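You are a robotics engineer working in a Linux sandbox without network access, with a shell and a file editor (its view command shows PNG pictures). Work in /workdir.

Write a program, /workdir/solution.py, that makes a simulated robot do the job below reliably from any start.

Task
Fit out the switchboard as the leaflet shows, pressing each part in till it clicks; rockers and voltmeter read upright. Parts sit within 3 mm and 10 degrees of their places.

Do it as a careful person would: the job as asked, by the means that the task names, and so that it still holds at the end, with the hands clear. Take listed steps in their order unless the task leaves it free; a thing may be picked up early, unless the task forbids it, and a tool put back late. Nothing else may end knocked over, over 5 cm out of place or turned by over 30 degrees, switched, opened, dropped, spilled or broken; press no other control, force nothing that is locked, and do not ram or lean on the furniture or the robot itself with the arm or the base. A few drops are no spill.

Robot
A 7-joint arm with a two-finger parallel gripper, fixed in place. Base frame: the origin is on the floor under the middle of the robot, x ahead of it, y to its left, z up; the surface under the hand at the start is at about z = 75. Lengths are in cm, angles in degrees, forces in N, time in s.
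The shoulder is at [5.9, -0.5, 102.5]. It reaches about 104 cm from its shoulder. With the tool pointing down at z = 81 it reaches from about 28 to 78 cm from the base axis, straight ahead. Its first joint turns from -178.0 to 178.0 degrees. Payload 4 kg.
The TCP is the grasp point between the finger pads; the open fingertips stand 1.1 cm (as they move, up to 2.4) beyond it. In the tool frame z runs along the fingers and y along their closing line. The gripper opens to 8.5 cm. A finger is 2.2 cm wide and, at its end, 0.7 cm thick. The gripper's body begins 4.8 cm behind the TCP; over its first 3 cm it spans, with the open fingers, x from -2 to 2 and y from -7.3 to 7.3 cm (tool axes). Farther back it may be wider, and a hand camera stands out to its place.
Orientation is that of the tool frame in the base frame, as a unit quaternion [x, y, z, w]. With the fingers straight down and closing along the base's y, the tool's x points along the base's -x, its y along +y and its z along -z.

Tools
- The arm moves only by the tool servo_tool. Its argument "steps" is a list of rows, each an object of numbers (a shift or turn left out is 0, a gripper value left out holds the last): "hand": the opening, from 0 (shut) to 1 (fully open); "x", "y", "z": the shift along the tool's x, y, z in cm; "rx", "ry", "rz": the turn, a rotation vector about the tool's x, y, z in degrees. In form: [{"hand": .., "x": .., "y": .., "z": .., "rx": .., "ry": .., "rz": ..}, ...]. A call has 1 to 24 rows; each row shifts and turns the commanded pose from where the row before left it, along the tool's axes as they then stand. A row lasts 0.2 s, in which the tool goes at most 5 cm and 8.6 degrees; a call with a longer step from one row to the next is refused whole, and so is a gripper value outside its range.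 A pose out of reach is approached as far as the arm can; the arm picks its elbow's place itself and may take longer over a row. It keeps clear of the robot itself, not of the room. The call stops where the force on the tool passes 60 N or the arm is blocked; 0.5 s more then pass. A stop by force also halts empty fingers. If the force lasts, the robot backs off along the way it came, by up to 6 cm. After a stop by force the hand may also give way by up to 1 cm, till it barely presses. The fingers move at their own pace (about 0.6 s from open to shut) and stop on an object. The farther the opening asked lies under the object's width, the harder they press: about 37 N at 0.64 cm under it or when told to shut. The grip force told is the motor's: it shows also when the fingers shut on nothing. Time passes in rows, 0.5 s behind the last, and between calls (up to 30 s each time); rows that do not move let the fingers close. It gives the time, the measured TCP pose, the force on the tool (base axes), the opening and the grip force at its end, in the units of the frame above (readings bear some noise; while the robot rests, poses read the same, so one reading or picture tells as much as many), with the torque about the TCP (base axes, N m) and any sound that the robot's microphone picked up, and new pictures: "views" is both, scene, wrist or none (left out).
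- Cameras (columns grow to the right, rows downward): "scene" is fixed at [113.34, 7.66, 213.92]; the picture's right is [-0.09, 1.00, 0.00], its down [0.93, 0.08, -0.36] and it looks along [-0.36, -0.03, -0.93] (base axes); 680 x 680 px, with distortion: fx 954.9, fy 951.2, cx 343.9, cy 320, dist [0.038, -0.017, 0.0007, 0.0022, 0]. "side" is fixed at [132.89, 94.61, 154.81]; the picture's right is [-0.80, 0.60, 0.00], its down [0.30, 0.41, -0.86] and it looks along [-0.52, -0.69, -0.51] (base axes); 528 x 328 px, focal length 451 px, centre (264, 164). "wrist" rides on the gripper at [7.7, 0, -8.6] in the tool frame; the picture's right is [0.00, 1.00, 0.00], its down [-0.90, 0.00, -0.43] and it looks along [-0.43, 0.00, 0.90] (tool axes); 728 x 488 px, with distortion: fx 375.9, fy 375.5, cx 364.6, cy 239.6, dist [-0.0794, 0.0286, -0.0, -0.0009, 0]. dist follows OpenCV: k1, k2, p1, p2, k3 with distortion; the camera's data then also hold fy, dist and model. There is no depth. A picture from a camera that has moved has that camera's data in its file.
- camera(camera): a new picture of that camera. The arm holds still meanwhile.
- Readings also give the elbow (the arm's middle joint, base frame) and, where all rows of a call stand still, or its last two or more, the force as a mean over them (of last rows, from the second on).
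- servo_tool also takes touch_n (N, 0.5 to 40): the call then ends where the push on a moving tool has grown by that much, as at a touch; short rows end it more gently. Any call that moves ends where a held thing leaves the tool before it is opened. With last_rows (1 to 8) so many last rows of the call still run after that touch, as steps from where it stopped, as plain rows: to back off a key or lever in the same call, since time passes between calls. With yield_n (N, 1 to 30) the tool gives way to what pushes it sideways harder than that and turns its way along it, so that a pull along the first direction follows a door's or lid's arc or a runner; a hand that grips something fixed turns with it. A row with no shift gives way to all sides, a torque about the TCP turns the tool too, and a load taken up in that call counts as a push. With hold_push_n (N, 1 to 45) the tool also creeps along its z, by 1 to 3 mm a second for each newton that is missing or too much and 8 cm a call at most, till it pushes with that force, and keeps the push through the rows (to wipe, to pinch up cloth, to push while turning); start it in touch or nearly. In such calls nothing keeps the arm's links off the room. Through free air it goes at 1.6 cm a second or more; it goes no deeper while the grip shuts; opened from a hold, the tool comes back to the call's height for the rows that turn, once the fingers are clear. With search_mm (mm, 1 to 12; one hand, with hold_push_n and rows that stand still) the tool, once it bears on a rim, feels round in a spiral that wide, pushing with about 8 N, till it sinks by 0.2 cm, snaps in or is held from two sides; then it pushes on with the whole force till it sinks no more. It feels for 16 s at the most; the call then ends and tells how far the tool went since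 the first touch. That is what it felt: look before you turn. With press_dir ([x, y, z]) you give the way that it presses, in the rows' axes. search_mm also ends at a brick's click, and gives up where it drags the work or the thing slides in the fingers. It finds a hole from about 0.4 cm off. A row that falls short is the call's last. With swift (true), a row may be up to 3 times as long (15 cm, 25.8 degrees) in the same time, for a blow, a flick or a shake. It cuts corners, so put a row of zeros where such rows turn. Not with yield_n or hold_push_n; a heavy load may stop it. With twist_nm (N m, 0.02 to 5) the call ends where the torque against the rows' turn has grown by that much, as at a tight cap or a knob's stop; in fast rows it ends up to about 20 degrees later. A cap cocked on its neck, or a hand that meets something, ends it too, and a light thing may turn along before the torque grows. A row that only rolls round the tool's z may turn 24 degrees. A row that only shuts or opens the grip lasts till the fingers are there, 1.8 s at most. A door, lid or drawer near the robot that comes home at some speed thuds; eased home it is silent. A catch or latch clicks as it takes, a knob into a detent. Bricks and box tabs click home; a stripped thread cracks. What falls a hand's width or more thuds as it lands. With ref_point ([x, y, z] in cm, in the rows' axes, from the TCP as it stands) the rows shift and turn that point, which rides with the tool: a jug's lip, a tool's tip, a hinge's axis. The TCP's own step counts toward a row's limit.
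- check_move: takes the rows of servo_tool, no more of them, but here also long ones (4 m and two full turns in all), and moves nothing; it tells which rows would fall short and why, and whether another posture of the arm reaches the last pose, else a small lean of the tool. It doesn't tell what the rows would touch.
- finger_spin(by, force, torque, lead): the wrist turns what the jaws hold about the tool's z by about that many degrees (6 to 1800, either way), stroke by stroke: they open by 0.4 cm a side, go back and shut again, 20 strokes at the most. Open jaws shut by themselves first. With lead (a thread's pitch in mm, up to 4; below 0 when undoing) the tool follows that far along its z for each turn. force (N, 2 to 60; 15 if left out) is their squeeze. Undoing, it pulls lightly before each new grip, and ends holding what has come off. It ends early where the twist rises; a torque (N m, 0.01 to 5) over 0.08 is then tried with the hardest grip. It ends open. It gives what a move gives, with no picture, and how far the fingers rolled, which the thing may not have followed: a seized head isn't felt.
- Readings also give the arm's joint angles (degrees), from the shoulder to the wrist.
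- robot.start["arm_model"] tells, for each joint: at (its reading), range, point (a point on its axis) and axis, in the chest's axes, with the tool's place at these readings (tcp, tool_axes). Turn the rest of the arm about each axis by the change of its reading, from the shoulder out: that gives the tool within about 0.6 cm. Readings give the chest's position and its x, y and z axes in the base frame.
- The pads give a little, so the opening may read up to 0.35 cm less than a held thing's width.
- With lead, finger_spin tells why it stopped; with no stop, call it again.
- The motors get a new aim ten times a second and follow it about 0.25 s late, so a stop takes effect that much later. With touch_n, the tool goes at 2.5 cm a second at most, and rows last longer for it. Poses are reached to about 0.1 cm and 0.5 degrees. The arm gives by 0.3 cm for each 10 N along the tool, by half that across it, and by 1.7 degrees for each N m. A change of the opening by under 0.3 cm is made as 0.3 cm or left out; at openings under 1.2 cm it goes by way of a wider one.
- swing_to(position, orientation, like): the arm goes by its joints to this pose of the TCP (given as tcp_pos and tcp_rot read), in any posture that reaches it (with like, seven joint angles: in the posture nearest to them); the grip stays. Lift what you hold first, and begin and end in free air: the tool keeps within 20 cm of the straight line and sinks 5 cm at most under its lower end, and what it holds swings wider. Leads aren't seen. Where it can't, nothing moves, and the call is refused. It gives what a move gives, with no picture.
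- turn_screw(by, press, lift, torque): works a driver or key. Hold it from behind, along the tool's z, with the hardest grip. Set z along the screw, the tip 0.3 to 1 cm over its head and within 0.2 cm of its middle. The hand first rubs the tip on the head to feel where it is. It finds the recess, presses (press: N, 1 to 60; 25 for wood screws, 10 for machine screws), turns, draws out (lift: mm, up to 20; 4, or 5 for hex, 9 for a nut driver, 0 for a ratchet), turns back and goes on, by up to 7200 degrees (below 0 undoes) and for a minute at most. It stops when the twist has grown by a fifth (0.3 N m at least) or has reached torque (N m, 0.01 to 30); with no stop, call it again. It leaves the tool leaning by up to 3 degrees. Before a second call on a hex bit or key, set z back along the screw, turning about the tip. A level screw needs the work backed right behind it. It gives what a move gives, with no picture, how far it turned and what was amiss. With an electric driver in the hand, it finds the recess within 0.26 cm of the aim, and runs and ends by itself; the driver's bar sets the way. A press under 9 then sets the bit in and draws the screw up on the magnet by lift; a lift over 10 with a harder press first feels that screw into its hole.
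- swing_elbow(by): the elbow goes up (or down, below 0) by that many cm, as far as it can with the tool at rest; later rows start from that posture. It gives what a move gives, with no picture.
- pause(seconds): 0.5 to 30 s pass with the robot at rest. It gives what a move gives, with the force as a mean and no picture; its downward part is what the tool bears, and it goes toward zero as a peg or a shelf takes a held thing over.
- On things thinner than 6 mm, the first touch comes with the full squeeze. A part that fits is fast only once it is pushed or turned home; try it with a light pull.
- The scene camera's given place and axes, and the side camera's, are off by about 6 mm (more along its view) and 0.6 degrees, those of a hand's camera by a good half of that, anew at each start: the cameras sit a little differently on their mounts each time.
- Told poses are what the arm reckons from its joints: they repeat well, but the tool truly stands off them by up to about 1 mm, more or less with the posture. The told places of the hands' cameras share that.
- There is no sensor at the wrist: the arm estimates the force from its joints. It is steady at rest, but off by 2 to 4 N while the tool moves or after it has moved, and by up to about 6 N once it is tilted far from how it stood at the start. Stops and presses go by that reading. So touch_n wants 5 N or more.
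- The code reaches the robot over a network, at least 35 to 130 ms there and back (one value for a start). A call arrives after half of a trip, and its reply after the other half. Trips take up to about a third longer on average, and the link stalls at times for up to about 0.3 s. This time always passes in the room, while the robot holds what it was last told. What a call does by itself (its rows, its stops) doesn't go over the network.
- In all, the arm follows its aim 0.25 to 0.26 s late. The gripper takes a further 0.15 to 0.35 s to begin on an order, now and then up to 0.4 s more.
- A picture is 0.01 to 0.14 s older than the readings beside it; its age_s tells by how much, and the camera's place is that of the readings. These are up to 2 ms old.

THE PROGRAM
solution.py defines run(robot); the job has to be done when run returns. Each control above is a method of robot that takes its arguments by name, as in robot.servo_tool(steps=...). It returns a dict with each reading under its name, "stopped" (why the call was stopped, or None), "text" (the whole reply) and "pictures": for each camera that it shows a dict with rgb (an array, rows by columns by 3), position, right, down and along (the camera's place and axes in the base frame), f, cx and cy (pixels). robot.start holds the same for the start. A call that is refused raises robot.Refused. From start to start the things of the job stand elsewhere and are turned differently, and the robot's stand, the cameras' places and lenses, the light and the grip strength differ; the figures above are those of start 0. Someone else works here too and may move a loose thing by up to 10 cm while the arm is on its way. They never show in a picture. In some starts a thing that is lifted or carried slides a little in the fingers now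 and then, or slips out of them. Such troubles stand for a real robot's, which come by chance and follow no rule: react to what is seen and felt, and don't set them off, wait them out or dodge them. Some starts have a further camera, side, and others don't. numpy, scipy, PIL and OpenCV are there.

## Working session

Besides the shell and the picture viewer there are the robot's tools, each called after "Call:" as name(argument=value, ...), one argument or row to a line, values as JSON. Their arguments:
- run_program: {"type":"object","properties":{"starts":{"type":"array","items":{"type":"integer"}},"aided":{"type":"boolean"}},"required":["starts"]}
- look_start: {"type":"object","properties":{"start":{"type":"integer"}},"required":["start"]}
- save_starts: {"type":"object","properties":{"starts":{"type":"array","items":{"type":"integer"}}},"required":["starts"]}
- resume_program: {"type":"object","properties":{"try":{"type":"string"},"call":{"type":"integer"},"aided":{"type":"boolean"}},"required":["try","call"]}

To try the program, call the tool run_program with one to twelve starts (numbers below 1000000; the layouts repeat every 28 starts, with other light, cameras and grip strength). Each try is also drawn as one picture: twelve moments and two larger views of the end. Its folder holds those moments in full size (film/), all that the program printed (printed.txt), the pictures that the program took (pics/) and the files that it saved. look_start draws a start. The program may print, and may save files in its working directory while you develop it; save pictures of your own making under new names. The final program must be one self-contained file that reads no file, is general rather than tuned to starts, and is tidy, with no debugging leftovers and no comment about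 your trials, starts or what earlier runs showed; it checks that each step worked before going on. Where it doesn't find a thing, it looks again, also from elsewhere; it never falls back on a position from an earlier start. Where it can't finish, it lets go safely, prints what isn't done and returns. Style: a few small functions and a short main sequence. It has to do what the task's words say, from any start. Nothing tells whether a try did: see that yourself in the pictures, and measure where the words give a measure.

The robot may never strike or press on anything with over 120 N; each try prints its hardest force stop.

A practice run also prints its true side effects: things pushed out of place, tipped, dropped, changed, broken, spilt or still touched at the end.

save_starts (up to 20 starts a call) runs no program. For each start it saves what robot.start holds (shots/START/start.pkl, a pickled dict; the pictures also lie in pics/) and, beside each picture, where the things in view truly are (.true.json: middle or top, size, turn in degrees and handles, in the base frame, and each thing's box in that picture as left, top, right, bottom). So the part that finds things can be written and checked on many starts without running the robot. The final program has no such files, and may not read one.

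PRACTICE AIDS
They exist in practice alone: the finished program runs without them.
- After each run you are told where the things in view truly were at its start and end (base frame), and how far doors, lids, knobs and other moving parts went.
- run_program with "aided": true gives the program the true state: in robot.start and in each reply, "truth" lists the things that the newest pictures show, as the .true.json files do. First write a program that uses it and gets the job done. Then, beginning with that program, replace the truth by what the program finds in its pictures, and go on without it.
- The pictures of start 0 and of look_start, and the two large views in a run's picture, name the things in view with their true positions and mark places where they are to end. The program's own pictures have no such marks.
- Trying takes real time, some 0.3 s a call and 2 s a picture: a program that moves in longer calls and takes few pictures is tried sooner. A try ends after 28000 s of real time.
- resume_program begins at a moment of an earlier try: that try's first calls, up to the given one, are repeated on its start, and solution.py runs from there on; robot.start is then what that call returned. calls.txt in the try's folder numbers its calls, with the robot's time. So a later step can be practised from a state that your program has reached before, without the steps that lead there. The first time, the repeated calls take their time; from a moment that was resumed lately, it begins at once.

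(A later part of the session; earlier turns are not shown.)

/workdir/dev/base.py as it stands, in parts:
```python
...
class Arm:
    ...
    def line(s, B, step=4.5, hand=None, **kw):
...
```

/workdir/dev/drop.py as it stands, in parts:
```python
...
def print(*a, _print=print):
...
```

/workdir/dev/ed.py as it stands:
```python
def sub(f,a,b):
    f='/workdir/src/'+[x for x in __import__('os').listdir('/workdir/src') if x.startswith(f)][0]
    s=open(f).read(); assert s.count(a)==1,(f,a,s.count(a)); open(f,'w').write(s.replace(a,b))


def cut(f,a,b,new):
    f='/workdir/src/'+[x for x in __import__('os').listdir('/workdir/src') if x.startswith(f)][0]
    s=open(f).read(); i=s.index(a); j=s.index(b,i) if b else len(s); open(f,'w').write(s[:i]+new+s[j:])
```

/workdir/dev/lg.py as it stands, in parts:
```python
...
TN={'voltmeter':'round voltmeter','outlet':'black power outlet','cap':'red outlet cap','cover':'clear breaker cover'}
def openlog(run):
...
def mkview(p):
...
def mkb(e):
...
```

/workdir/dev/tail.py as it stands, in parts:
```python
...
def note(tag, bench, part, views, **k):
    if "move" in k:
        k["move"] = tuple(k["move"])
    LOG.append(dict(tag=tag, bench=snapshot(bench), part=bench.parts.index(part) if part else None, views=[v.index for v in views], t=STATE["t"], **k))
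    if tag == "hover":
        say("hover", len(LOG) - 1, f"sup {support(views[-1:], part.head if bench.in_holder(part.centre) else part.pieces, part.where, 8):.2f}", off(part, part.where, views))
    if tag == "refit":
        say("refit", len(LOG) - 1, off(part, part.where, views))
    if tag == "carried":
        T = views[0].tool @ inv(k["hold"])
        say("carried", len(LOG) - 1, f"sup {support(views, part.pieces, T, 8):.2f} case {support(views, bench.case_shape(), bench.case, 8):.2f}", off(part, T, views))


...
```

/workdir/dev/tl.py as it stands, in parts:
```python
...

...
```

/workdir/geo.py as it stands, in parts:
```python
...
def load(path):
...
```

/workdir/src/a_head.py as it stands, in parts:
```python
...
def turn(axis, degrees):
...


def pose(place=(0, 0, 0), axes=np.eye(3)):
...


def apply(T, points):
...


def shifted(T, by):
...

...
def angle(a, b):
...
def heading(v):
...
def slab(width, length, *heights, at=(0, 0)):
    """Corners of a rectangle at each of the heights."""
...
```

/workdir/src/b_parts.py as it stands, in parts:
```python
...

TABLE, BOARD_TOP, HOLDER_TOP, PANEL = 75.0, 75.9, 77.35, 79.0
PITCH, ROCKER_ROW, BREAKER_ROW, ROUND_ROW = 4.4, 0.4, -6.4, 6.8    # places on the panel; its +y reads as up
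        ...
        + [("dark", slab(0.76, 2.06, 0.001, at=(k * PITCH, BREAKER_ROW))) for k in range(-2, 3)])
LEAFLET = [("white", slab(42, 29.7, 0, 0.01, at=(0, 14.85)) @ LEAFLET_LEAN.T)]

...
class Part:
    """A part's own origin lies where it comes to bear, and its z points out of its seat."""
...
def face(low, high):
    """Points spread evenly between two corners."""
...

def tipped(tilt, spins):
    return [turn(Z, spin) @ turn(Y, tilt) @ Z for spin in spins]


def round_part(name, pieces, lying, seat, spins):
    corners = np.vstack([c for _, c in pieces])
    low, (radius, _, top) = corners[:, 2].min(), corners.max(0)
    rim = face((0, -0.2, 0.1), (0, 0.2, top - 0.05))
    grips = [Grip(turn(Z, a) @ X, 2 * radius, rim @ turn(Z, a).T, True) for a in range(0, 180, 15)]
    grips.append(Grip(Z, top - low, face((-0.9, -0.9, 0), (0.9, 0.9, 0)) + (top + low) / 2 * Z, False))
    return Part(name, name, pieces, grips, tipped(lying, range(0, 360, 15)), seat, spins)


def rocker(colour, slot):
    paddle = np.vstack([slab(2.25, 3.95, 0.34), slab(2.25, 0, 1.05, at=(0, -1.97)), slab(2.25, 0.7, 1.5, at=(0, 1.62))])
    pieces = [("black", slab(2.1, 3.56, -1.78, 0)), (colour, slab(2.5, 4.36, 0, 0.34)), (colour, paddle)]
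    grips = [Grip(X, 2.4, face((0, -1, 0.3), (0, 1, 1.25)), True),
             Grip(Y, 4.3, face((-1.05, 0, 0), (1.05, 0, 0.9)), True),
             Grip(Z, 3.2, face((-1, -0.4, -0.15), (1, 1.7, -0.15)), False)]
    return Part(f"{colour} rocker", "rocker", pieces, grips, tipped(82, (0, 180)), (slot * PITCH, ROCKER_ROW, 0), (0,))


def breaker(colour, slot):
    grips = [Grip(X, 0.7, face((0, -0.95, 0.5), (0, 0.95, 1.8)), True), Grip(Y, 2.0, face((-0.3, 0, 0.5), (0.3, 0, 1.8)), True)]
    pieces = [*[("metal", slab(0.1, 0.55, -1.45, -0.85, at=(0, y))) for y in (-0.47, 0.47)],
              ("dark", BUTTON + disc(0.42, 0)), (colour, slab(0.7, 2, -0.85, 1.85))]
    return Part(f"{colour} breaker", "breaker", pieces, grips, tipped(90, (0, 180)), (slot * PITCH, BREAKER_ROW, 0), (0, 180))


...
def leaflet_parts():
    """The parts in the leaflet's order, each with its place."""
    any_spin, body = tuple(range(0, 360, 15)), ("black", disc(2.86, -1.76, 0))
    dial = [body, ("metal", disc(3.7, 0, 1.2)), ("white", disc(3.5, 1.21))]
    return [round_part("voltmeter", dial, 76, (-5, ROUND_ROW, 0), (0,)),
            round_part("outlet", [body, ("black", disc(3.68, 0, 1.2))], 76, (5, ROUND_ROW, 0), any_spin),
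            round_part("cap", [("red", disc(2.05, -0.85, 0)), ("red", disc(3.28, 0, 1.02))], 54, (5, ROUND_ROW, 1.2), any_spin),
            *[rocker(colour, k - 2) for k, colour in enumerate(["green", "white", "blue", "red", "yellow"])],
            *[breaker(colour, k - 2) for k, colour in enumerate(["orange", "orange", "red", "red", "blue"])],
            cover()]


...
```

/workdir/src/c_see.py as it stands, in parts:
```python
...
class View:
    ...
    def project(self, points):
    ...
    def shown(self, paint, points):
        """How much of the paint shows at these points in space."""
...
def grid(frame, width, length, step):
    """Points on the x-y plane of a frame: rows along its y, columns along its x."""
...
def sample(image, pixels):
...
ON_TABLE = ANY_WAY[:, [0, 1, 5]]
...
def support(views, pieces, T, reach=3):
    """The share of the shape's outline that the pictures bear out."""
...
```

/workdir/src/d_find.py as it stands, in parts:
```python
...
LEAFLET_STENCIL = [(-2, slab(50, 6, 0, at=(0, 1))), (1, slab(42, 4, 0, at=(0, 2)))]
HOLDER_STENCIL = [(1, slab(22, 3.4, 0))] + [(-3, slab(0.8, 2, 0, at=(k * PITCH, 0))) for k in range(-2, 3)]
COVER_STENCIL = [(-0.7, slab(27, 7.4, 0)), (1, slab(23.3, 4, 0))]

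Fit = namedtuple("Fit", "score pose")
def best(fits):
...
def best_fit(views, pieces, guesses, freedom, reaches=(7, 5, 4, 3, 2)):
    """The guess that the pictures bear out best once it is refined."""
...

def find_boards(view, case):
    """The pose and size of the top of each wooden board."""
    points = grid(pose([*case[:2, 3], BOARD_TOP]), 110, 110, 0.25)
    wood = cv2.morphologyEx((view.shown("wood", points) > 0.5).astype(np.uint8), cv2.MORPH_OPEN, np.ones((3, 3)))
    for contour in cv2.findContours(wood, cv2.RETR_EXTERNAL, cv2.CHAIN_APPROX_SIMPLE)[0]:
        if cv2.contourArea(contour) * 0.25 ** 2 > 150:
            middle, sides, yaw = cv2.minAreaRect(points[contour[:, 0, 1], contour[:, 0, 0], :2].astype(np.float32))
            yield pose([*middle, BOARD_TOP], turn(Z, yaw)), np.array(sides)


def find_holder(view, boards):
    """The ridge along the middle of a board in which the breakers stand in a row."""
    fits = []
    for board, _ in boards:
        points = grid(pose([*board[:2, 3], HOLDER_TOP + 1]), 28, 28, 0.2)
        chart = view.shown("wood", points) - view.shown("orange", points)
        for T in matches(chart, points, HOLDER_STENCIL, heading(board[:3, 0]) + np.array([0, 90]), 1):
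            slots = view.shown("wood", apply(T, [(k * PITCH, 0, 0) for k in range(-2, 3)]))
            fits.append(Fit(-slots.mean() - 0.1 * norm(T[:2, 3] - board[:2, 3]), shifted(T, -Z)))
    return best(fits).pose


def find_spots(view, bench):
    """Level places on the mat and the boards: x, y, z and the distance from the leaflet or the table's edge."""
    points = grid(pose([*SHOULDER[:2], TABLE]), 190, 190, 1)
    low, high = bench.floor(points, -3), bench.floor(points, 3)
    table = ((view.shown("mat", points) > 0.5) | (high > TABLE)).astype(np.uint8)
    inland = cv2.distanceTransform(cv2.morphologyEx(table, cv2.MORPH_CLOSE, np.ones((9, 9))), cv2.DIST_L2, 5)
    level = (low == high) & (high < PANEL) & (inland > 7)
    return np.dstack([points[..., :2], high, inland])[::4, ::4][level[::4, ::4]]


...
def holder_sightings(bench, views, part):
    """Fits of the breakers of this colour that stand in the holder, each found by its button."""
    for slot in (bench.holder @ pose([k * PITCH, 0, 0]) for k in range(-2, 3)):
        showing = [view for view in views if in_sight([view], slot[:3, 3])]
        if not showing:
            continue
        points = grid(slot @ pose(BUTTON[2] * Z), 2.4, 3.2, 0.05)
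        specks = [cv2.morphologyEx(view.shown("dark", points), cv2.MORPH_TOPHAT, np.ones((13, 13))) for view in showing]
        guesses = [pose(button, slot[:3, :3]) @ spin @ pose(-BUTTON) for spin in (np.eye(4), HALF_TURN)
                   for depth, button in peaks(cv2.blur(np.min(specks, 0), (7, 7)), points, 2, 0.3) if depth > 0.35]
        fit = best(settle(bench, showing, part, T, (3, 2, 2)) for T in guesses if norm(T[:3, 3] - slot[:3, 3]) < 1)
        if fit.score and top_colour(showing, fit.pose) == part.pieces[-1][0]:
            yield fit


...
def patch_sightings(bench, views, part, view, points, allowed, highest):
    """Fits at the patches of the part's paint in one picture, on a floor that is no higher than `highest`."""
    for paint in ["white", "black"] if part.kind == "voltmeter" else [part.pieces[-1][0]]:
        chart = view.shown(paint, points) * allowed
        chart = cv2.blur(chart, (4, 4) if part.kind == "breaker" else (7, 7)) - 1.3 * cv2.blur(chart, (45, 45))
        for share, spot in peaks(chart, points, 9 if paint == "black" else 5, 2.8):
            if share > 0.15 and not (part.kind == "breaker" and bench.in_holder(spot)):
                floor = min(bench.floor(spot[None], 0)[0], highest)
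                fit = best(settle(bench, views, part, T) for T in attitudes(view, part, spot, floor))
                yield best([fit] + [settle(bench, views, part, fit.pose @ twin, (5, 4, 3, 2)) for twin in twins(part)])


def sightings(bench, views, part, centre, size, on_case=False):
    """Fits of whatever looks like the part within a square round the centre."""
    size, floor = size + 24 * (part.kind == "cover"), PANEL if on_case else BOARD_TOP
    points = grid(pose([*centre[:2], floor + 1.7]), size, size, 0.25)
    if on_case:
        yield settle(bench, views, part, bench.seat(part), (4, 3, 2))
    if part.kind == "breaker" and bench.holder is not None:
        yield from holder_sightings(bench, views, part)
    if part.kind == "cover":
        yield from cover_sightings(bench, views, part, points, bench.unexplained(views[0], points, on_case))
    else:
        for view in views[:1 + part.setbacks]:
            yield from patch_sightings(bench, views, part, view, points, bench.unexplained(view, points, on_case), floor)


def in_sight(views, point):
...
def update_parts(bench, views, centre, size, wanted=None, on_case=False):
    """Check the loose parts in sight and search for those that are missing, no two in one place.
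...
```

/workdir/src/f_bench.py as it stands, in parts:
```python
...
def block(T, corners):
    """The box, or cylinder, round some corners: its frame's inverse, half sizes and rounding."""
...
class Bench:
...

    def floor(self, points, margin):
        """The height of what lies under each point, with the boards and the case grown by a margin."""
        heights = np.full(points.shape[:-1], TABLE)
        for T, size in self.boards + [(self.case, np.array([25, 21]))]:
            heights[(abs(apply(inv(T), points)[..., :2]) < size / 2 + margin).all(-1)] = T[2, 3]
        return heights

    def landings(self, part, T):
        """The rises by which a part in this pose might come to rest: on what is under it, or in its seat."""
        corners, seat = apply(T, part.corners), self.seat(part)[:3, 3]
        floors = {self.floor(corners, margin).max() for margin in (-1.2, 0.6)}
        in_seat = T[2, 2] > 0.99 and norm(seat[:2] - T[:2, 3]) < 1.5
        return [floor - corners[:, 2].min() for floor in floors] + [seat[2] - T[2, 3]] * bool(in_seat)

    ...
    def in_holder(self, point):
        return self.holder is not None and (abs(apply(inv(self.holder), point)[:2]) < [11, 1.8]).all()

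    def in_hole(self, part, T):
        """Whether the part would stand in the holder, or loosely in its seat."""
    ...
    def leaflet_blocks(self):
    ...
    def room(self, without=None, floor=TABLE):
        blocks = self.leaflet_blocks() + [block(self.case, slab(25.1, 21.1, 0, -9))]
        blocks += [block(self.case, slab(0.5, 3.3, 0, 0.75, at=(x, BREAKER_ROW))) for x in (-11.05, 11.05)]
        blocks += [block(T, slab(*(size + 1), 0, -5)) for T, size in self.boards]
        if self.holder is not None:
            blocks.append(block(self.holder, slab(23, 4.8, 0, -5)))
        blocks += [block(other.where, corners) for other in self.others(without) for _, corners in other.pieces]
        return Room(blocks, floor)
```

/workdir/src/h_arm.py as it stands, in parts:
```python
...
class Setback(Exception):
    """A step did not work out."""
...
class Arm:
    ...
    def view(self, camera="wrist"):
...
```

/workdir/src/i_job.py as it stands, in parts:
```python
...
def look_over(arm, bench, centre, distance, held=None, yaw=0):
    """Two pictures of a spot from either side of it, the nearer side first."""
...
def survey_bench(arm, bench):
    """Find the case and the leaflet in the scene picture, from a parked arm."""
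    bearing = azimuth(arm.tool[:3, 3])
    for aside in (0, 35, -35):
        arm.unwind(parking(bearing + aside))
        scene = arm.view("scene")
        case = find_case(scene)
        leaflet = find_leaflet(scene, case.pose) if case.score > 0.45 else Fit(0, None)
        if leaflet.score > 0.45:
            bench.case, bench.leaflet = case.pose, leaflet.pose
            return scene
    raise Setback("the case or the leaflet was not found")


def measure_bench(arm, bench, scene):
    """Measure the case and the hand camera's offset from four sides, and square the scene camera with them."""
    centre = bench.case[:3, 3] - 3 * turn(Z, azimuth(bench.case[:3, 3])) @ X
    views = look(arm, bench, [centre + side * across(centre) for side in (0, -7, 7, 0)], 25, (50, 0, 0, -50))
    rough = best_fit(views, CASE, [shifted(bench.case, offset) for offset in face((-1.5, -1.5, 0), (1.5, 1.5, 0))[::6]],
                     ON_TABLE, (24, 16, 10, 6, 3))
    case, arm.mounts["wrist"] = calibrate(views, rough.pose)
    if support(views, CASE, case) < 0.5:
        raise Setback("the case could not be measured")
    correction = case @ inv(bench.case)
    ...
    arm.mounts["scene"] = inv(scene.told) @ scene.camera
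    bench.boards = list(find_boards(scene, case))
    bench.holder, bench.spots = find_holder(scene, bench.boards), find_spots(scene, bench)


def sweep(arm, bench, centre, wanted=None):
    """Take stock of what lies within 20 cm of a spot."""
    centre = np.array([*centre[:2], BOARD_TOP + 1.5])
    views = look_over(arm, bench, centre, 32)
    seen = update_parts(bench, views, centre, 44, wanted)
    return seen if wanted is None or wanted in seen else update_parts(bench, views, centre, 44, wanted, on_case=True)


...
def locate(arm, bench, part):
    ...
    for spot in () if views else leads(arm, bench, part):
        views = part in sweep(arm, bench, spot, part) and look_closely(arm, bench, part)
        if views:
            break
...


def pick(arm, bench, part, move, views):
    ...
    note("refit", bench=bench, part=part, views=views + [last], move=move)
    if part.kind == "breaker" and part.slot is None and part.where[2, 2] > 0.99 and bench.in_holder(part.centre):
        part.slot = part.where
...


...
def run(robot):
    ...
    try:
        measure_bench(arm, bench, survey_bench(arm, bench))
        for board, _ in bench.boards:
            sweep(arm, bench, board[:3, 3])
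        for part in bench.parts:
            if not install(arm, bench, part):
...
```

```bash
cd /workdir; cat > dev/t15.py <<'E'
# replay of close looks after drops:  t15.py TAG [kinds] ; prints the bad ones
exec(open('/workdir/dev/lg.py').read())
def cases(run):
    L,P=openlog(run); tr=open(f'runs/{run}/trace.txt').read().splitlines(); out=[]; count={}; on=None
    for l in tr:
        w=l.split()
        if w[1]=='INJECTED' or 'slipped' in l: on=True; n=0
        if w[1]=='carried': on=None
        if on and w[1]=='update' and 'size 22' in l:
            n+=1
            if n<=4: out.append(int(w[2]))
    return L,P,out
def one(run):
    L,P,ks=cases(run); out={}
    for k in ks:
        e=L[k]; b=mkb(e); part=b.parts[e['part']]; part.setbacks=1
        if kinds and part.kind not in kinds: continue
        views=[mkview(P[i]) for i in e['views']]
        if 'prep' in globals(): prep(b,run,L,P)
        seated=[p.centre for p in b.parts if p.seated]
        ts=[t for v in views for t in v.truth if t['name']==TN.get(part.name,part.name) and all(norm(np.array(t['centre'])-c)>0.7 for c in seated)]
        there=[t for t in ts if in_sight(views,np.array(t['centre'])) and (abs(np.array(t['centre'])-e['centre'])[:2]<11).all()]
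        t0=time.process_time(); seen=update_parts(b,views,e['centre'],e['size'],part,e['on_case']); dt=time.process_time()-t0
        if part not in seen: out[run[4:],k]=(part.name,there and (there[0]['tilt'],apply(inv(b.case),there[0]['centre']).round(1).tolist()),None,dt); continue
        t=min(ts,key=lambda t:norm(part.centre-t['centre'])) if ts else None
        out[run[4:],k]=(part.name,t and (t['tilt'],apply(inv(b.case),t['centre']).round(1).tolist()),(norm(part.centre-t['centre']) if t else 9,abs(angle(part.where[:3,2],Z)-t['tilt']) if t else 99,support(views,part.head if b.in_hole(part,part.where) else part.pieces,part.where)),dt)
    return out
if os.path.exists('/workdir/dev/prep.py'): exec(open('/workdir/dev/prep.py').read())
if __name__=='__main__':
    kinds=[a for a in sys.argv[2:] if not a[0].isdigit()]; import multiprocessing as mp; out={}
    runs=[r for r in sorted(os.listdir('runs')) if r.startswith(tuple(sys.argv[1].split(',')))]
    with mp.Pool(2) as p:
        for o in p.imap(one,runs): out.update(o)
    nb=[0,0]
    for k,r in out.items():
        if (r[1] if r[2] is None else r[2][0]>0.35 or r[2][1]>10): print(*k,r[0],r[1],'miss' if r[2] is None else 'WRONG %.2f %.0f %.2f'%r[2]); nb[r[2] is not None]+=1
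    print(len(out),'missed',nb[0],'wrong',nb[1],'cpu',np.mean([r[3] for r in out.values()]))
E
time python3 dev/t15.py 022
```

```text
start56 134 orange breaker (90, [-8.7, 12.0, -3.7]) WRONG 20.12 90 0.42
start56 135 orange breaker (90, [-8.7, 12.0, -3.7]) WRONG 21.31 90 0.35
start56 155 red breaker (90, [-4.9, 13.4, -3.7]) WRONG 15.60 45 0.49
start56 156 red breaker (90, [-4.9, 13.4, -3.7]) WRONG 15.72 69 0.41
start56 191 cover (101, [-13.3, 19.6, -0.3]) miss
start56 194 cover (101, [-13.3, 19.6, -0.3]) WRONG 1.40 101 0.38
start56 198 cover (102, [-13.0, 19.5, -0.2]) WRONG 1.52 102 0.34
start56 202 cover (104, [-12.6, 19.3, -0.2]) WRONG 1.51 104 0.37
start59 12 outlet (0, [-22.8, 22.6, -2.5]) WRONG 0.22 16 0.63
start59 114 orange breaker (0, [32.5, 8.8, -1.5]) WRONG 8.74 0 0.30
start59 115 orange breaker (0, [32.5, 8.8, -1.5]) WRONG 8.76 0 0.14
start60 123 orange breaker (90, [4.9, -20.7, -3.7]) WRONG 20.69 0 0.41
start60 124 orange breaker (90, [4.9, -20.7, -3.7]) WRONG 21.27 0 0.31
start60 126 orange breaker (90, [4.9, -20.7, -3.7]) WRONG 20.93 90 0.29
start60 130 orange breaker (90, [4.9, -20.7, -3.7]) WRONG 20.99 90 0.28
start60 175 cover (90, [25.7, 9.9, -1.2]) WRONG 0.66 50 0.68
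start60 176 cover (90, [25.7, 9.9, -1.2]) miss
start63 131 cover (180, [35.0, 18.1, -1.7]) WRONG 0.11 180 0.63
start63 132 cover (180, [35.0, 18.1, -1.7]) WRONG 0.06 180 0.78
start63 142 cover (166, [-15.7, -3.5, 1.0]) WRONG 0.24 152 0.72
start63 143 cover (166, [-15.7, -3.5, 1.0]) WRONG 0.22 152 0.72
start64 137 orange breaker (90, [-0.2, -12.8, -3.7]) WRONG 1.01 47 0.50
start64 141 orange breaker (90, [-0.2, -12.8, -3.7]) WRONG 1.53 53 0.45
start64 156 red breaker (90, [3.1, -13.5, -3.7]) miss
start64 190 blue breaker (90, [5.2, -23.3, -1.2]) WRONG 1.46 90 0.11
start64 193 blue breaker (90, [5.2, -23.3, -1.2]) WRONG 1.29 90 0.22
start64 197 blue breaker (90, [5.2, -23.3, -1.2]) WRONG 0.92 90 0.27
start64 201 blue breaker (90, [5.3, -23.3, -1.2]) WRONG 1.01 90 0.26
start73 141 orange breaker (19, [22.7, 3.2, -0.9]) miss
start73 144 orange breaker (19, [22.7, 3.2, -0.9]) WRONG 14.98 12 0.42
start73 148 orange breaker (19, [22.7, 3.2, -0.9]) WRONG 0.63 19 0.37
start73 149 orange breaker (19, [22.7, 3.2, -0.9]) WRONG 0.57 19 0.32
start73 166 orange breaker (90, [9.3, -3.3, 0.3]) WRONG 0.83 47 0.53
start73 205 cover (90, [25.0, 8.4, -1.2]) WRONG 1.15 90 0.27
start73 209 cover (90, [25.0, 8.1, -1.2]) WRONG 1.12 90 0.31
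start73 213 cover (90, [25.0, 7.8, -1.2]) WRONG 1.12 90 0.33
start73 217 cover (90, [24.9, 7.6, -1.2]) WRONG 1.04 90 0.34
start79 141 blue breaker (90, [21.0, 0.0, -1.2]) miss
start79 143 blue breaker (90, [21.0, 0.0, -1.2]) WRONG 0.73 90 0.16
start79 146 blue breaker (90, [21.0, 0.0, -1.2]) WRONG 0.59 90 0.19
start79 149 blue breaker (90, [21.0, 0.0, -1.2]) WRONG 0.61 90 0.16
start82 170 cover (90, [12.4, -27.5, -1.2]) WRONG 0.74 58 0.61
187 missed 5 wrong 37 cpu 1.1693027141818182
real	2m13.428s
user	3m53.333s
sys	0m1.861s
```

```bash
cd /workdir; cat > /tmp/t5.py <<'E'
exec(open('/workdir/dev/lg.py').read())
BOARD=[("wood",slab(24,26,-0.9,0))]
for run in sorted(os.listdir('runs')):
    if not run.startswith(('014','015','018','022')): continue
    L,P=openlog(run); first={}; moved=[]
    for p in P:
        for t in p['truth']:
            if 'board' in t['name'] or 'case' in t['name']:
                c=first.setdefault(t['name'],t)
                if norm(np.array(c['centre'])-t['centre'])>0.25: moved.append((t['name'],round(p['t']),np.round(np.array(t['centre'])-c['centre'],1).tolist())); first[t['name']]=t
    out=[]
    for k,(T,size) in enumerate(L[0]['bench']['boards']):
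        views=[mkview(P[i]) for i in L[k]['views']]
        f=best_fit(views,BOARD,[T,T@pose(axes=turn(Z,90))],ON_TABLE,(12,9,6,4,3,2))
        t=min([t for n,t in first.items() if 'board' in n],key=lambda t:norm(np.array(t['centre'])-T[:3,3]))
        s=f"{(T[:2,3]-t['centre'][:2]).round(1)}>{(f.pose[:2,3]-t['centre'][:2]).round(2)} {(heading(f.pose[:3,0])-t['yaw']+90)%180-90:.1f} {f.score:.2f}"
        H=L[0]['bench']['holder']
        if 'breaker' in t['name']: s+=f" H {(inv(f.pose)@H)[:2,3].round(1)} {heading((inv(f.pose)@H)[:3,0])%180:.0f}"
        out.append(s)
    print(run[4:],*out,moved[:3] or '')
E
python3 /tmp/t5.py; grep -c "has moved" runs/01[458]*/trace.txt | grep -v ":0"
```

```text
start14 [-0.1 -0.1]>[-0.15  0.02] 0.1 0.76 H [-0.  0.] 180 [-0.1  0.3]>[-0.19  0.07] -0.1 0.70 
start5 [-0.1 -0.4]>[ 0.12 -0.08] -0.2 0.80 H [-0.6 -0.1] 0 [ 0.3 -0.1]>[ 0.15 -0.13] -0.4 0.71 
start6 [-0.1  0.1]>[-0.04  0.02] 0.1 0.73 H [ 0.2 -0.1] 180 [0.1 0. ]>[-0.04  0.07] -0.0 0.67 
start10 [ 0.2 -0.1]>[ 0.02 -0.19] 0.3 0.73 H [ 0.  -0.1] 180 [ 0.1 -0.1]>[-0.03 -0.11] -0.2 0.65 
start11 [ 0.1 -0.2]>[ 0.12 -0.03] -0.1 0.84 H [-0.1  0.1] 0 [0.2 0.2]>[0.01 0.04] -0.2 0.69 
start12 [-0.2 -0.1]>[-0.22 -0.04] -0.3 0.70 H [-0.1 -0.1] 180 [-0.1  0.2]>[-0.09  0.1 ] -0.4 0.69 
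start13 [-0.1 -0.3]>[ 0.   -0.07] 0.3 0.76 H [-0.1 -0.1] 180 [-0. -0.]>[ 0.02 -0.08] -0.2 0.71 
start15 [0.1 0.1]>[-0.11  0.01] 0.2 0.74 H [ 0.2 -0.1] 180 [-1.1 -0.3]>[-0.06  0.12] -0.0 0.65 
start17 [-0.1 -0.2]>[-0.02  0.  ] -0.4 0.78 H [-0.2  0.1] 180 [0.  0.1]>[-0.02 -0.  ] 0.0 0.65 
start19 [0.1 0.2]>[-0.18  0.18] 0.1 0.65 H [ 0.1 -0.2] 180 [-0.1  0.1]>[-0.15  0.01] -0.3 0.72 [('breaker board', 752, [0.0, -0.3, 0.0])]
start20 [-0.1 -0.2]>[-0.1  -0.05] 0.6 0.75 H [-0.1  0.1] 0 [0.  0.1]>[-0.08 -0.04] 0.1 0.75 
start22 [ 0.  -0.1]>[ 0.08 -0.  ] 0.2 0.79 H [-0.3 -0.1] 180 [0.4 0.2]>[0.12 0.08] -0.6 0.74 
start24 [0.1 0.3]>[ 0.08 -0.01] -0.2 0.75 H [0.4 0.1] 180 [ 0.1 -0.2]>[0.01 0.07] -0.2 0.66 
start27 [0.1 0.3]>[-0.04 -0.05] 0.4 0.72 H [ 0.5 -0. ] 180 [ 0.1 -0.3]>[-0.06  0.05] -0.0 0.62 
start9 [-0.   0.2]>[ 0.02 -0.08] 0.3 0.73 H [ 0.1 -0.1] 180 [0.2 0. ]>[-0.01  0.02] -0.0 0.62 
start29 [-0.1  0.4]>[-0.07  0.03] 0.2 0.71 H [ 0.3 -0.1] 180 [-0.1 -0.2]>[-0.1   0.17] -0.1 0.57 
start30 [0.1 0.1]>[-0.02  0.07] -0.0 0.74 H [-0.1 -0.1] 180 [-0.1 -0.2]>[0.01 0.1 ] -0.2 0.74 
start31 [0.2 0.4]>[-0.    0.05] -0.0 0.72 H [0.4 0.2] 0 [-0.1 -0.1]>[0.08 0.08] 0.0 0.71 
start32 [-0.1 -0.2]>[-0.2  -0.06] 0.3 0.72 H [-0.1 -0. ] 180 [-0.1  0.2]>[-0.05  0.03] -0.1 0.70 
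start35 [ 0.2 -0.1]>[0.04 0.07] 0.2 0.75 H [-0.1 -0.1] 180 [ 0.1 -0.1]>[ 0.01 -0.01] -0.1 0.65 
start36 [-0.1  0.1]>[-0.14  0.13] 0.3 0.74 H [0.1 0.1] 0 [-0.   0.2]>[-0.14  0.04] -0.0 0.62 
start44 [ 0.2 -0.1]>[-0.13  0.04] -0.3 0.76 H [-0.3 -0.2] 180 [0.2 0.3]>[-0.03  0.1 ] -0.5 0.68 
start46 [-0.   0.2]>[-0.08  0.  ] 0.4 0.76 H [0.2 0.3] 180 [-0.1 -0. ]>[-0.03  0.05] 0.1 0.67 
start49 [0.1 0.1]>[-0.04  0.11] 0.3 0.75 H [0.1 0.1] 180 [ 0.2 -0. ]>[0.06 0.12] 0.1 0.64 
start51 [0.1 0. ]>[ 0.05 -0.15] 0.6 0.79 H [0.2 0.2] 0 [ 0.2 -0.2]>[ 0.  -0.1] 0.1 0.77 
start53 [ 0.3 -0.1]>[ 0.06 -0.02] 0.5 0.79 H [-0.  -0.1] 0 [ 0.1 -0.2]>[ 0.08 -0.08] -0.3 0.71 
start54 [0. 0.]>[0.01 0.06] 0.2 0.83 H [-0.   0.1] 0 [ 0.1 -0.1]>[0.14 0.07] -0.3 0.64 
start56 [ 0.2 -0.2]>[ 0.04 -0.01] 0.0 0.79 H [-0.1 -0.1] 180 [-0.6  0.3]>[-0.07  0.07] -0.1 0.69 
start59 [ 0.1 -0.1]>[ 0.15 -0.02] -0.3 0.83 H [-0.1  0.1] 180 [ 0.1 -0.2]>[ 0.1  -0.05] 0.0 0.80 
start60 [0.1 0.3]>[0.05 0.22] 0.4 0.75 H [0.2 0.1] 180 [ 0.3 -0.1]>[0.16 0.11] 0.1 0.72 
start63 [-0.2  0.3]>[-0.18 -0.03] -0.0 0.78 H [0.2 0.1] 0 [-0.2 -0.1]>[-0.28  0.1 ] -0.2 0.61 
start64 [-0.1 -0.2]>[-0.07  0.16] 0.4 0.74 H [-0.3 -0.1] 180 [0.1 0.3]>[-0.01  0.12] 0.1 0.63 
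start73 [0.  0.1]>[-0.18  0.08] -0.3 0.77 H [ 0.2 -0. ] 180 [-0.3 -0.2]>[-0.06  0.08] 0.0 0.70 
start79 [0.5 0.4]>[0.01 0.  ] 0.6 0.75 H [0.6 0.1] 179 [-0.4 -0.5]>[0.03 0.01] 0.0 0.73 
start82 [0.  0.3]>[-0.04  0.19] 0.2 0.78 H [0.  0.1] 180 [ 0.  -0.1]>[0.16 0.11] -0.3 0.64 
runs/014_start14/trace.txt:1
runs/014_start6/trace.txt:1
runs/018_start29/trace.txt:1
runs/018_start36/trace.txt:1
runs/018_start51/trace.txt:6
runs/018_start54/trace.txt:1
```

```bash
cd /workdir; cat > /tmp/t6.py <<'E'
exec(open('/workdir/dev/lg.py').read())
L,P=openlog('022_start59'); e=[e for e in L if e['tag']=='update' and e['size']==22 and e['part']==13][0]
ims=[]
for i in e['views'][1:3]:
    v=mkview(P[i]); t=[t for t in v.truth if t['name']=='breaker board'][0]; T=pose([*t['centre'][:2],HOLDER_TOP],turn(Z,t['yaw']))
    im=(sample(v.rgb,v.project(grid(T,26,8,0.025)))*230).clip(0,255).astype(np.uint8)[...,::-1].copy()
    for x in (-11,11): cv2.line(im,(int((x+13)*40),0),(int((x+13)*40),60),(255,0,255))
    for y in (-2,2): cv2.line(im,(0,int((y+4)*40)),(60,int((y+4)*40)),(255,0,255))
    ims.append(im); print(t)
cv2.imwrite('v/a.png',np.vstack(ims))
E
python3 /tmp/t6.py
```

```text
{'name': 'breaker board', 'centre': [65.1, -22.4, 76.2], 'size': [24.0, 26.0, 2.5], 'yaw': 45.0, 'tilt': 0, 'foot_top_z': [75.0, 77.5]}
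{'name': 'breaker board', 'centre': [65.1, -22.4, 76.2], 'size': [24.0, 26.0, 2.5], 'yaw': 45.0, 'tilt': 0, 'foot_top_z': [75.0, 77.5]}
```

View /workdir/v/a.png

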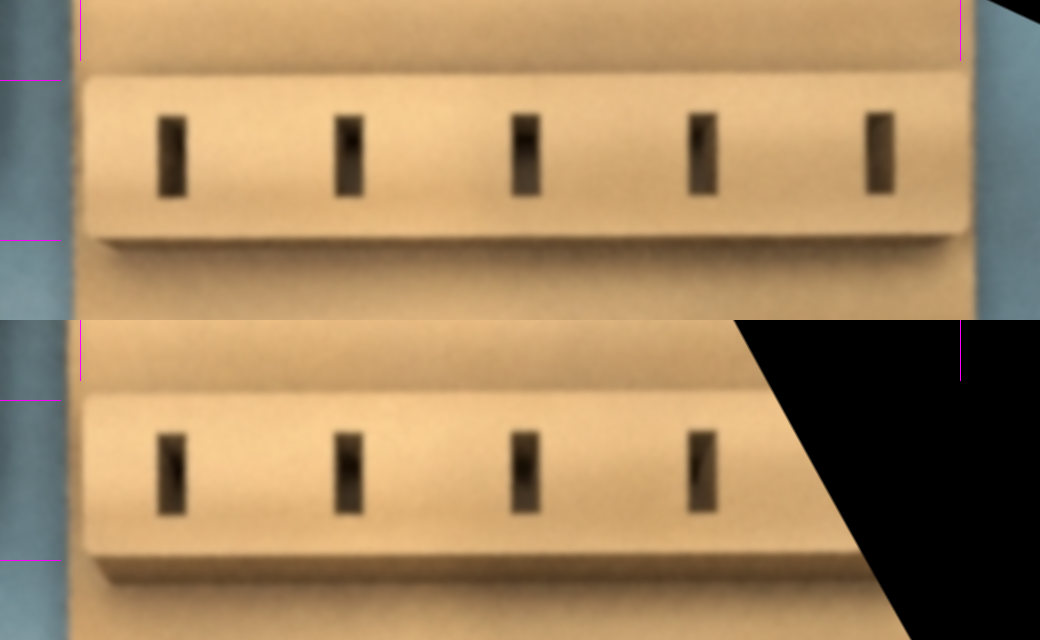

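```bash
cd /workdir; cp -r src /tmp/src_022; cat > /tmp/e.py <<'E'
exec(open('/workdir/dev/ed.py').read())
sub('b_','75.0, 75.9, 77.35, 79.0','75.0, 75.9, 77.5, 79.0')
sub('b_','''LEAFLET = [''','''BOARD = [("wood", slab(24, 26, -0.9, 0))]
LEAFLET = [''')
sub('b_','''    return Part(f"{colour} breaker", "breaker", pieces, grips, tipped(90, (0, 180)),''','''    return Part(f"{colour} breaker", "breaker", pieces, grips, [X, -X, Y, -Y],''')
sub('b_','''grips, tipped(lying, range(0, 360, 15)), seat, spins)''','''grips, tipped(leans, range(0, 360, 15)), seat, spins)''')
sub('b_','''def round_part(name, pieces, lying, seat, spins):''','''def round_part(name, pieces, leans, seat, spins):''')
sub('b_','''def tipped(tilt, spins):
    return [turn(Z, spin) @ turn(Y, tilt) @ Z for spin in spins]''','''def tipped(leans, spins):
    return [turn(Z, spin) @ turn(Y, lean) @ Z for lean in leans for spin in spins]''')
sub('b_','tipped(82, (0, 180))','tipped([82], (0, 180))')
sub('b_','dial, 76,','dial, [76],')
sub('b_','1.2))], 76,','1.2))], [76],')
sub('b_','1.02))], 54,','1.02))], [54, 90],')

sub('d_','''HOLDER_STENCIL = [(1, slab(22, 3.4, 0))] + [(-3, slab(0.8, 2, 0, at=(k * PITCH, 0))) for k in range(-2, 3)]
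''','')
cut('d_','def find_boards','def find_spots','''def find_boards(view, case):
    """Rough poses of the wooden boards."""
    points = grid(pose([*case[:2, 3], BOARD_TOP]), 110, 110, 0.25)
    wood = cv2.morphologyEx((view.shown("wood", points) > 0.5).astype(np.uint8), cv2.MORPH_OPEN, np.ones((3, 3)))
    for contour in cv2.findContours(wood, cv2.RETR_EXTERNAL, cv2.CHAIN_APPROX_SIMPLE)[0]:
        if cv2.contourArea(contour) * 0.25 ** 2 > 150:
            middle, _, yaw = cv2.minAreaRect(points[contour[:, 0, 1], contour[:, 0, 0], :2].astype(np.float32))
            yield pose([*middle, BOARD_TOP], turn(Z, yaw))


def fit_board(views, rough):
    return best_fit(views, BOARD, [rough, rough @ pose(axes=turn(Z, 90))], ON_TABLE, (20, 14, 9, 6, 4, 3, 2))


def find_holder(views, boards):
    """The ridge along the middle of that board on which the breakers stand in a row."""
    tops = np.vstack([face((k * PITCH, -0.9, 1.7), (k * PITCH, 0.9, 1.7)) for k in range(-2, 3)])
    ridges = [shifted(board, (HOLDER_TOP - BOARD_TOP) * Z) for board in boards]
    return best(Fit(sum(view.shown(paint, apply(ridge, tops)).sum() for view in views for paint in ("red", "blue", "orange")), ridge)
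                for ridge in ridges).pose


''')
sub('d_','bench.holder @ pose([k * PITCH, 0, 0]) for','bench.holder @ pose([k * PITCH, 0, -0.15]) for')
sub('d_','''    if part.kind == "breaker" and bench.holder is not None:
''','''    if part.kind == "breaker":
''')

cut('f_','    def floor(self','    def landings','''    def surfaces(self):
        """The pose and size of each raised top, lowest first."""
        return [*[(board, (24, 26)) for board in self.boards], *[(self.holder, (22, 4))] * bool(self.boards), (self.case, (25, 21))]

    def floor(self, points, margin):
        """The height of what lies under each point, with the raised tops grown by a margin."""
        heights = np.full(points.shape[:-1], TABLE)
        for T, size in self.surfaces():
            heights[(abs(apply(inv(T), points)[..., :2]) < np.divide(size, 2) + margin).all(-1)] = T[2, 3]
        return heights

''')
sub('f_','''        return self.holder is not None and (abs(apply(inv(self.holder), point)[:2]) < [11, 1.8]).all()''','''        return (abs(apply(inv(self.holder), point)) < [11, 1.8, 0.4]).all()''')
cut('f_','        blocks = self.leaflet_blocks() + [block(self.case, slab(25.1','        blocks += [block(other.where','''        blocks = self.leaflet_blocks() + [block(T, slab(*np.add(size, 0.1), 0, -9)) for T, size in self.surfaces()]
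        blocks += [block(self.case, slab(0.5, 3.3, 0, 0.75, at=(x, BREAKER_ROW))) for x in (-11.05, 11.05)]
''')
sub('i_','''    """Find the case and the leaflet in the scene picture, from a parked arm."""''','''    """Find the case and the leaflet in a scene picture that also shows the boards, from a parked arm."""''')
sub('i_','''        if leaflet.score > 0.45:''','''        if leaflet.score > 0.45 and len(list(find_boards(scene, case.pose))) > 1:''')
sub('i_','''"the case or the leaflet was not found"''','''"the case, the leaflet or a board was not found"''')
sub('i_','''def measure_bench(''','''def measure_case(''')
sub('i_','''    bench.boards = list(find_boards(scene, case))
    bench.holder, bench.spots = find_holder(scene, bench.boards), find_spots(scene, bench)
''','''

def measure_boards(arm, bench, scene):
    """Measure each board from above, and take stock of the parts on and round it."""
    looks = [(look_over(arm, bench, rough[:3, 3] + 1.5 * Z, 32), rough) for rough in find_boards(scene, bench.case)]
    bench.boards = [fit.pose for views, rough in looks if views and (fit := fit_board(views, rough)).score > 0.35]
    if len(bench.boards) < 2:
        raise Setback("the boards could not be measured")
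    bench.holder = find_holder([view for views, _ in looks for view in views], bench.boards)
    bench.spots = find_spots(scene, bench)
    for views, rough in looks:
        update_parts(bench, views, rough[:3, 3], 44)
''')
sub('i_','''def sweep(arm, bench, centre, wanted=None):
    """Take stock of what lies within 20 cm of a spot."""
    centre = np.array([*centre[:2], BOARD_TOP + 1.5])
    views = look_over(arm, bench, centre, 32)
    seen = update_parts(bench, views, centre, 44, wanted)
    return seen if wanted is None or wanted in seen else update_parts(bench, views, centre, 44, wanted, on_case=True)
''','''def sweep(arm, bench, part, spot):
    """Whether the part shows within 20 cm of a spot."""
    views = look_over(arm, bench, np.array([*spot[:2], BOARD_TOP + 1.5]), 32)
    return any(part in update_parts(bench, views, spot, 44, part, on_case) for on_case in (False, True))
''')
sub('i_','part in sweep(arm, bench, spot, part) and','sweep(arm, bench, part, spot) and')
sub('i_','''        measure_bench(arm, bench, survey_bench(arm, bench))
        for board, _ in bench.boards:
            sweep(arm, bench, board[:3, 3])
''','''        scene = survey_bench(arm, bench)
        measure_case(arm, bench, scene)
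        measure_boards(arm, bench, scene)
''')
sub('i_','''part.where[2, 2] > 0.99 and bench.in_holder(part.centre):''','''part.where[2, 2] > 0.9999 and bench.in_holder(part.where[:3, 3]):''')
sub('d_','''            if share > 0.15 and not (part.kind == "breaker" and bench.in_holder(spot)):''','''            if share > 0.15 and (part.setbacks or part.kind != "breaker" or not bench.in_holder(spot)):''')
E
python3 /tmp/e.py; sed -i 's/bench.in_holder(part.centre)/bench.in_hole(part, part.where)/' dev/tail.py
cat >> dev/lg.py <<'E'
_openlog=openlog
def openlog(run):
    L,P=_openlog(run)
    if L and isinstance(L[0]['bench']['boards'][0],tuple):    # older logs: refit the boards
        f=f'/tmp/boards_{run}.pkl'
        if not os.path.exists(f):
            vs=[[mkview(P[i]) for i in L[k]['views']] for k in (0,1)]
            boards=[fit_board(v,T).pose for v,(T,_) in zip(vs,L[0]['bench']['boards'])]
            pickle.dump((boards,find_holder(vs[0]+vs[1],boards)),open(f,'wb'))
        boards,holder=pickle.load(open(f,'rb'))
        for e in L: e['bench'].update(boards=boards,holder=holder)
    return L,P
E
cat > /tmp/t7.py <<'E'
exec(open('/workdir/dev/lg.py').read())
real,empty,lying=[],[],[]
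for run in sorted(os.listdir('runs')):
    if not run.startswith(('014','015','018','022')): continue
    L,P=openlog(run); H=L[0]['bench']['holder']
    t=[t for p in P for t in p['truth'] if t['name']=='breaker board'][0]
    if norm(H[:2,3]-t['centre'][:2])>.4: print('BAD',run)
    for e in L:
        if e['tag']!='update' or not(e['part'] is None or 8<=e['part']<=13): continue
        views=[mkview(P[i]) for i in e['views']]
        for k in range(-2,3):
            slot=H@pose([k*PITCH,0,-.15]); sh=[v for v in views if in_sight([v],slot[:3,3])]
            if not sh: continue
            ts=[t for v in views for t in v.truth if norm(np.array(t['centre'])-slot[:3,3])<2.5 and 'breaker' in t['name'] and 'board' not in t['name']]
            top=apply(slot,face((-.15,-.9,1.85),(.15,.9,1.85)))
            c=np.vstack([sample(v.rgb,v.project(top)) for v in sh]); o=np.mean([v.shown('orange',top).mean() for v in sh])
            side=np.median(np.vstack([sample(v.rgb,v.project(apply(slot,face((x,-.9,.15),(x,.9,.15))))) for v in sh for x in (-2,2)]),axis=0)
            row=[o,np.median(c[:,0])/side[0],np.percentile(c[:,0],15)/side[0],e['size']]
            if not ts: empty.append(row)
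            elif ts[0]['name'].startswith('orange') and ts[0]['tilt']<5: real.append(row)
for n,a in (('real',real),('empty',empty)):
    a=np.array(a)
    for s in (22,44): print(n,s,(a[:,3]==s).sum()); print(np.percentile(a[a[:,3]==s,:3],[0,2,10,50,90,98,100],axis=0).T)
E
python3 /tmp/t7.py
```

```text
real 22 106
[[0.33 0.37 0.42 0.54 0.75 0.76 0.76]
 [1.04 1.1  1.13 1.19 1.25 1.28 1.3 ]
 [0.47 0.78 0.94 1.04 1.12 1.16 1.17]]
real 44 70
[[0.34 0.47 0.56 0.62 0.69 0.71 0.76]
 [1.   1.02 1.08 1.15 1.19 1.21 1.22]
 [0.85 0.9  0.93 0.97 1.02 1.04 1.04]]
empty 22 851
[[0.   0.   0.   0.09 0.19 0.29 0.4 ]
 [0.25 0.3  0.41 0.98 1.04 1.07 1.17]
 [0.   0.17 0.24 0.36 0.98 1.   1.12]]
empty 44 409
[[0.   0.   0.   0.12 0.19 0.28 0.35]
 [0.25 0.61 0.85 0.95 1.02 1.04 1.06]
 [0.17 0.19 0.23 0.36 0.96 1.   1.01]]
```

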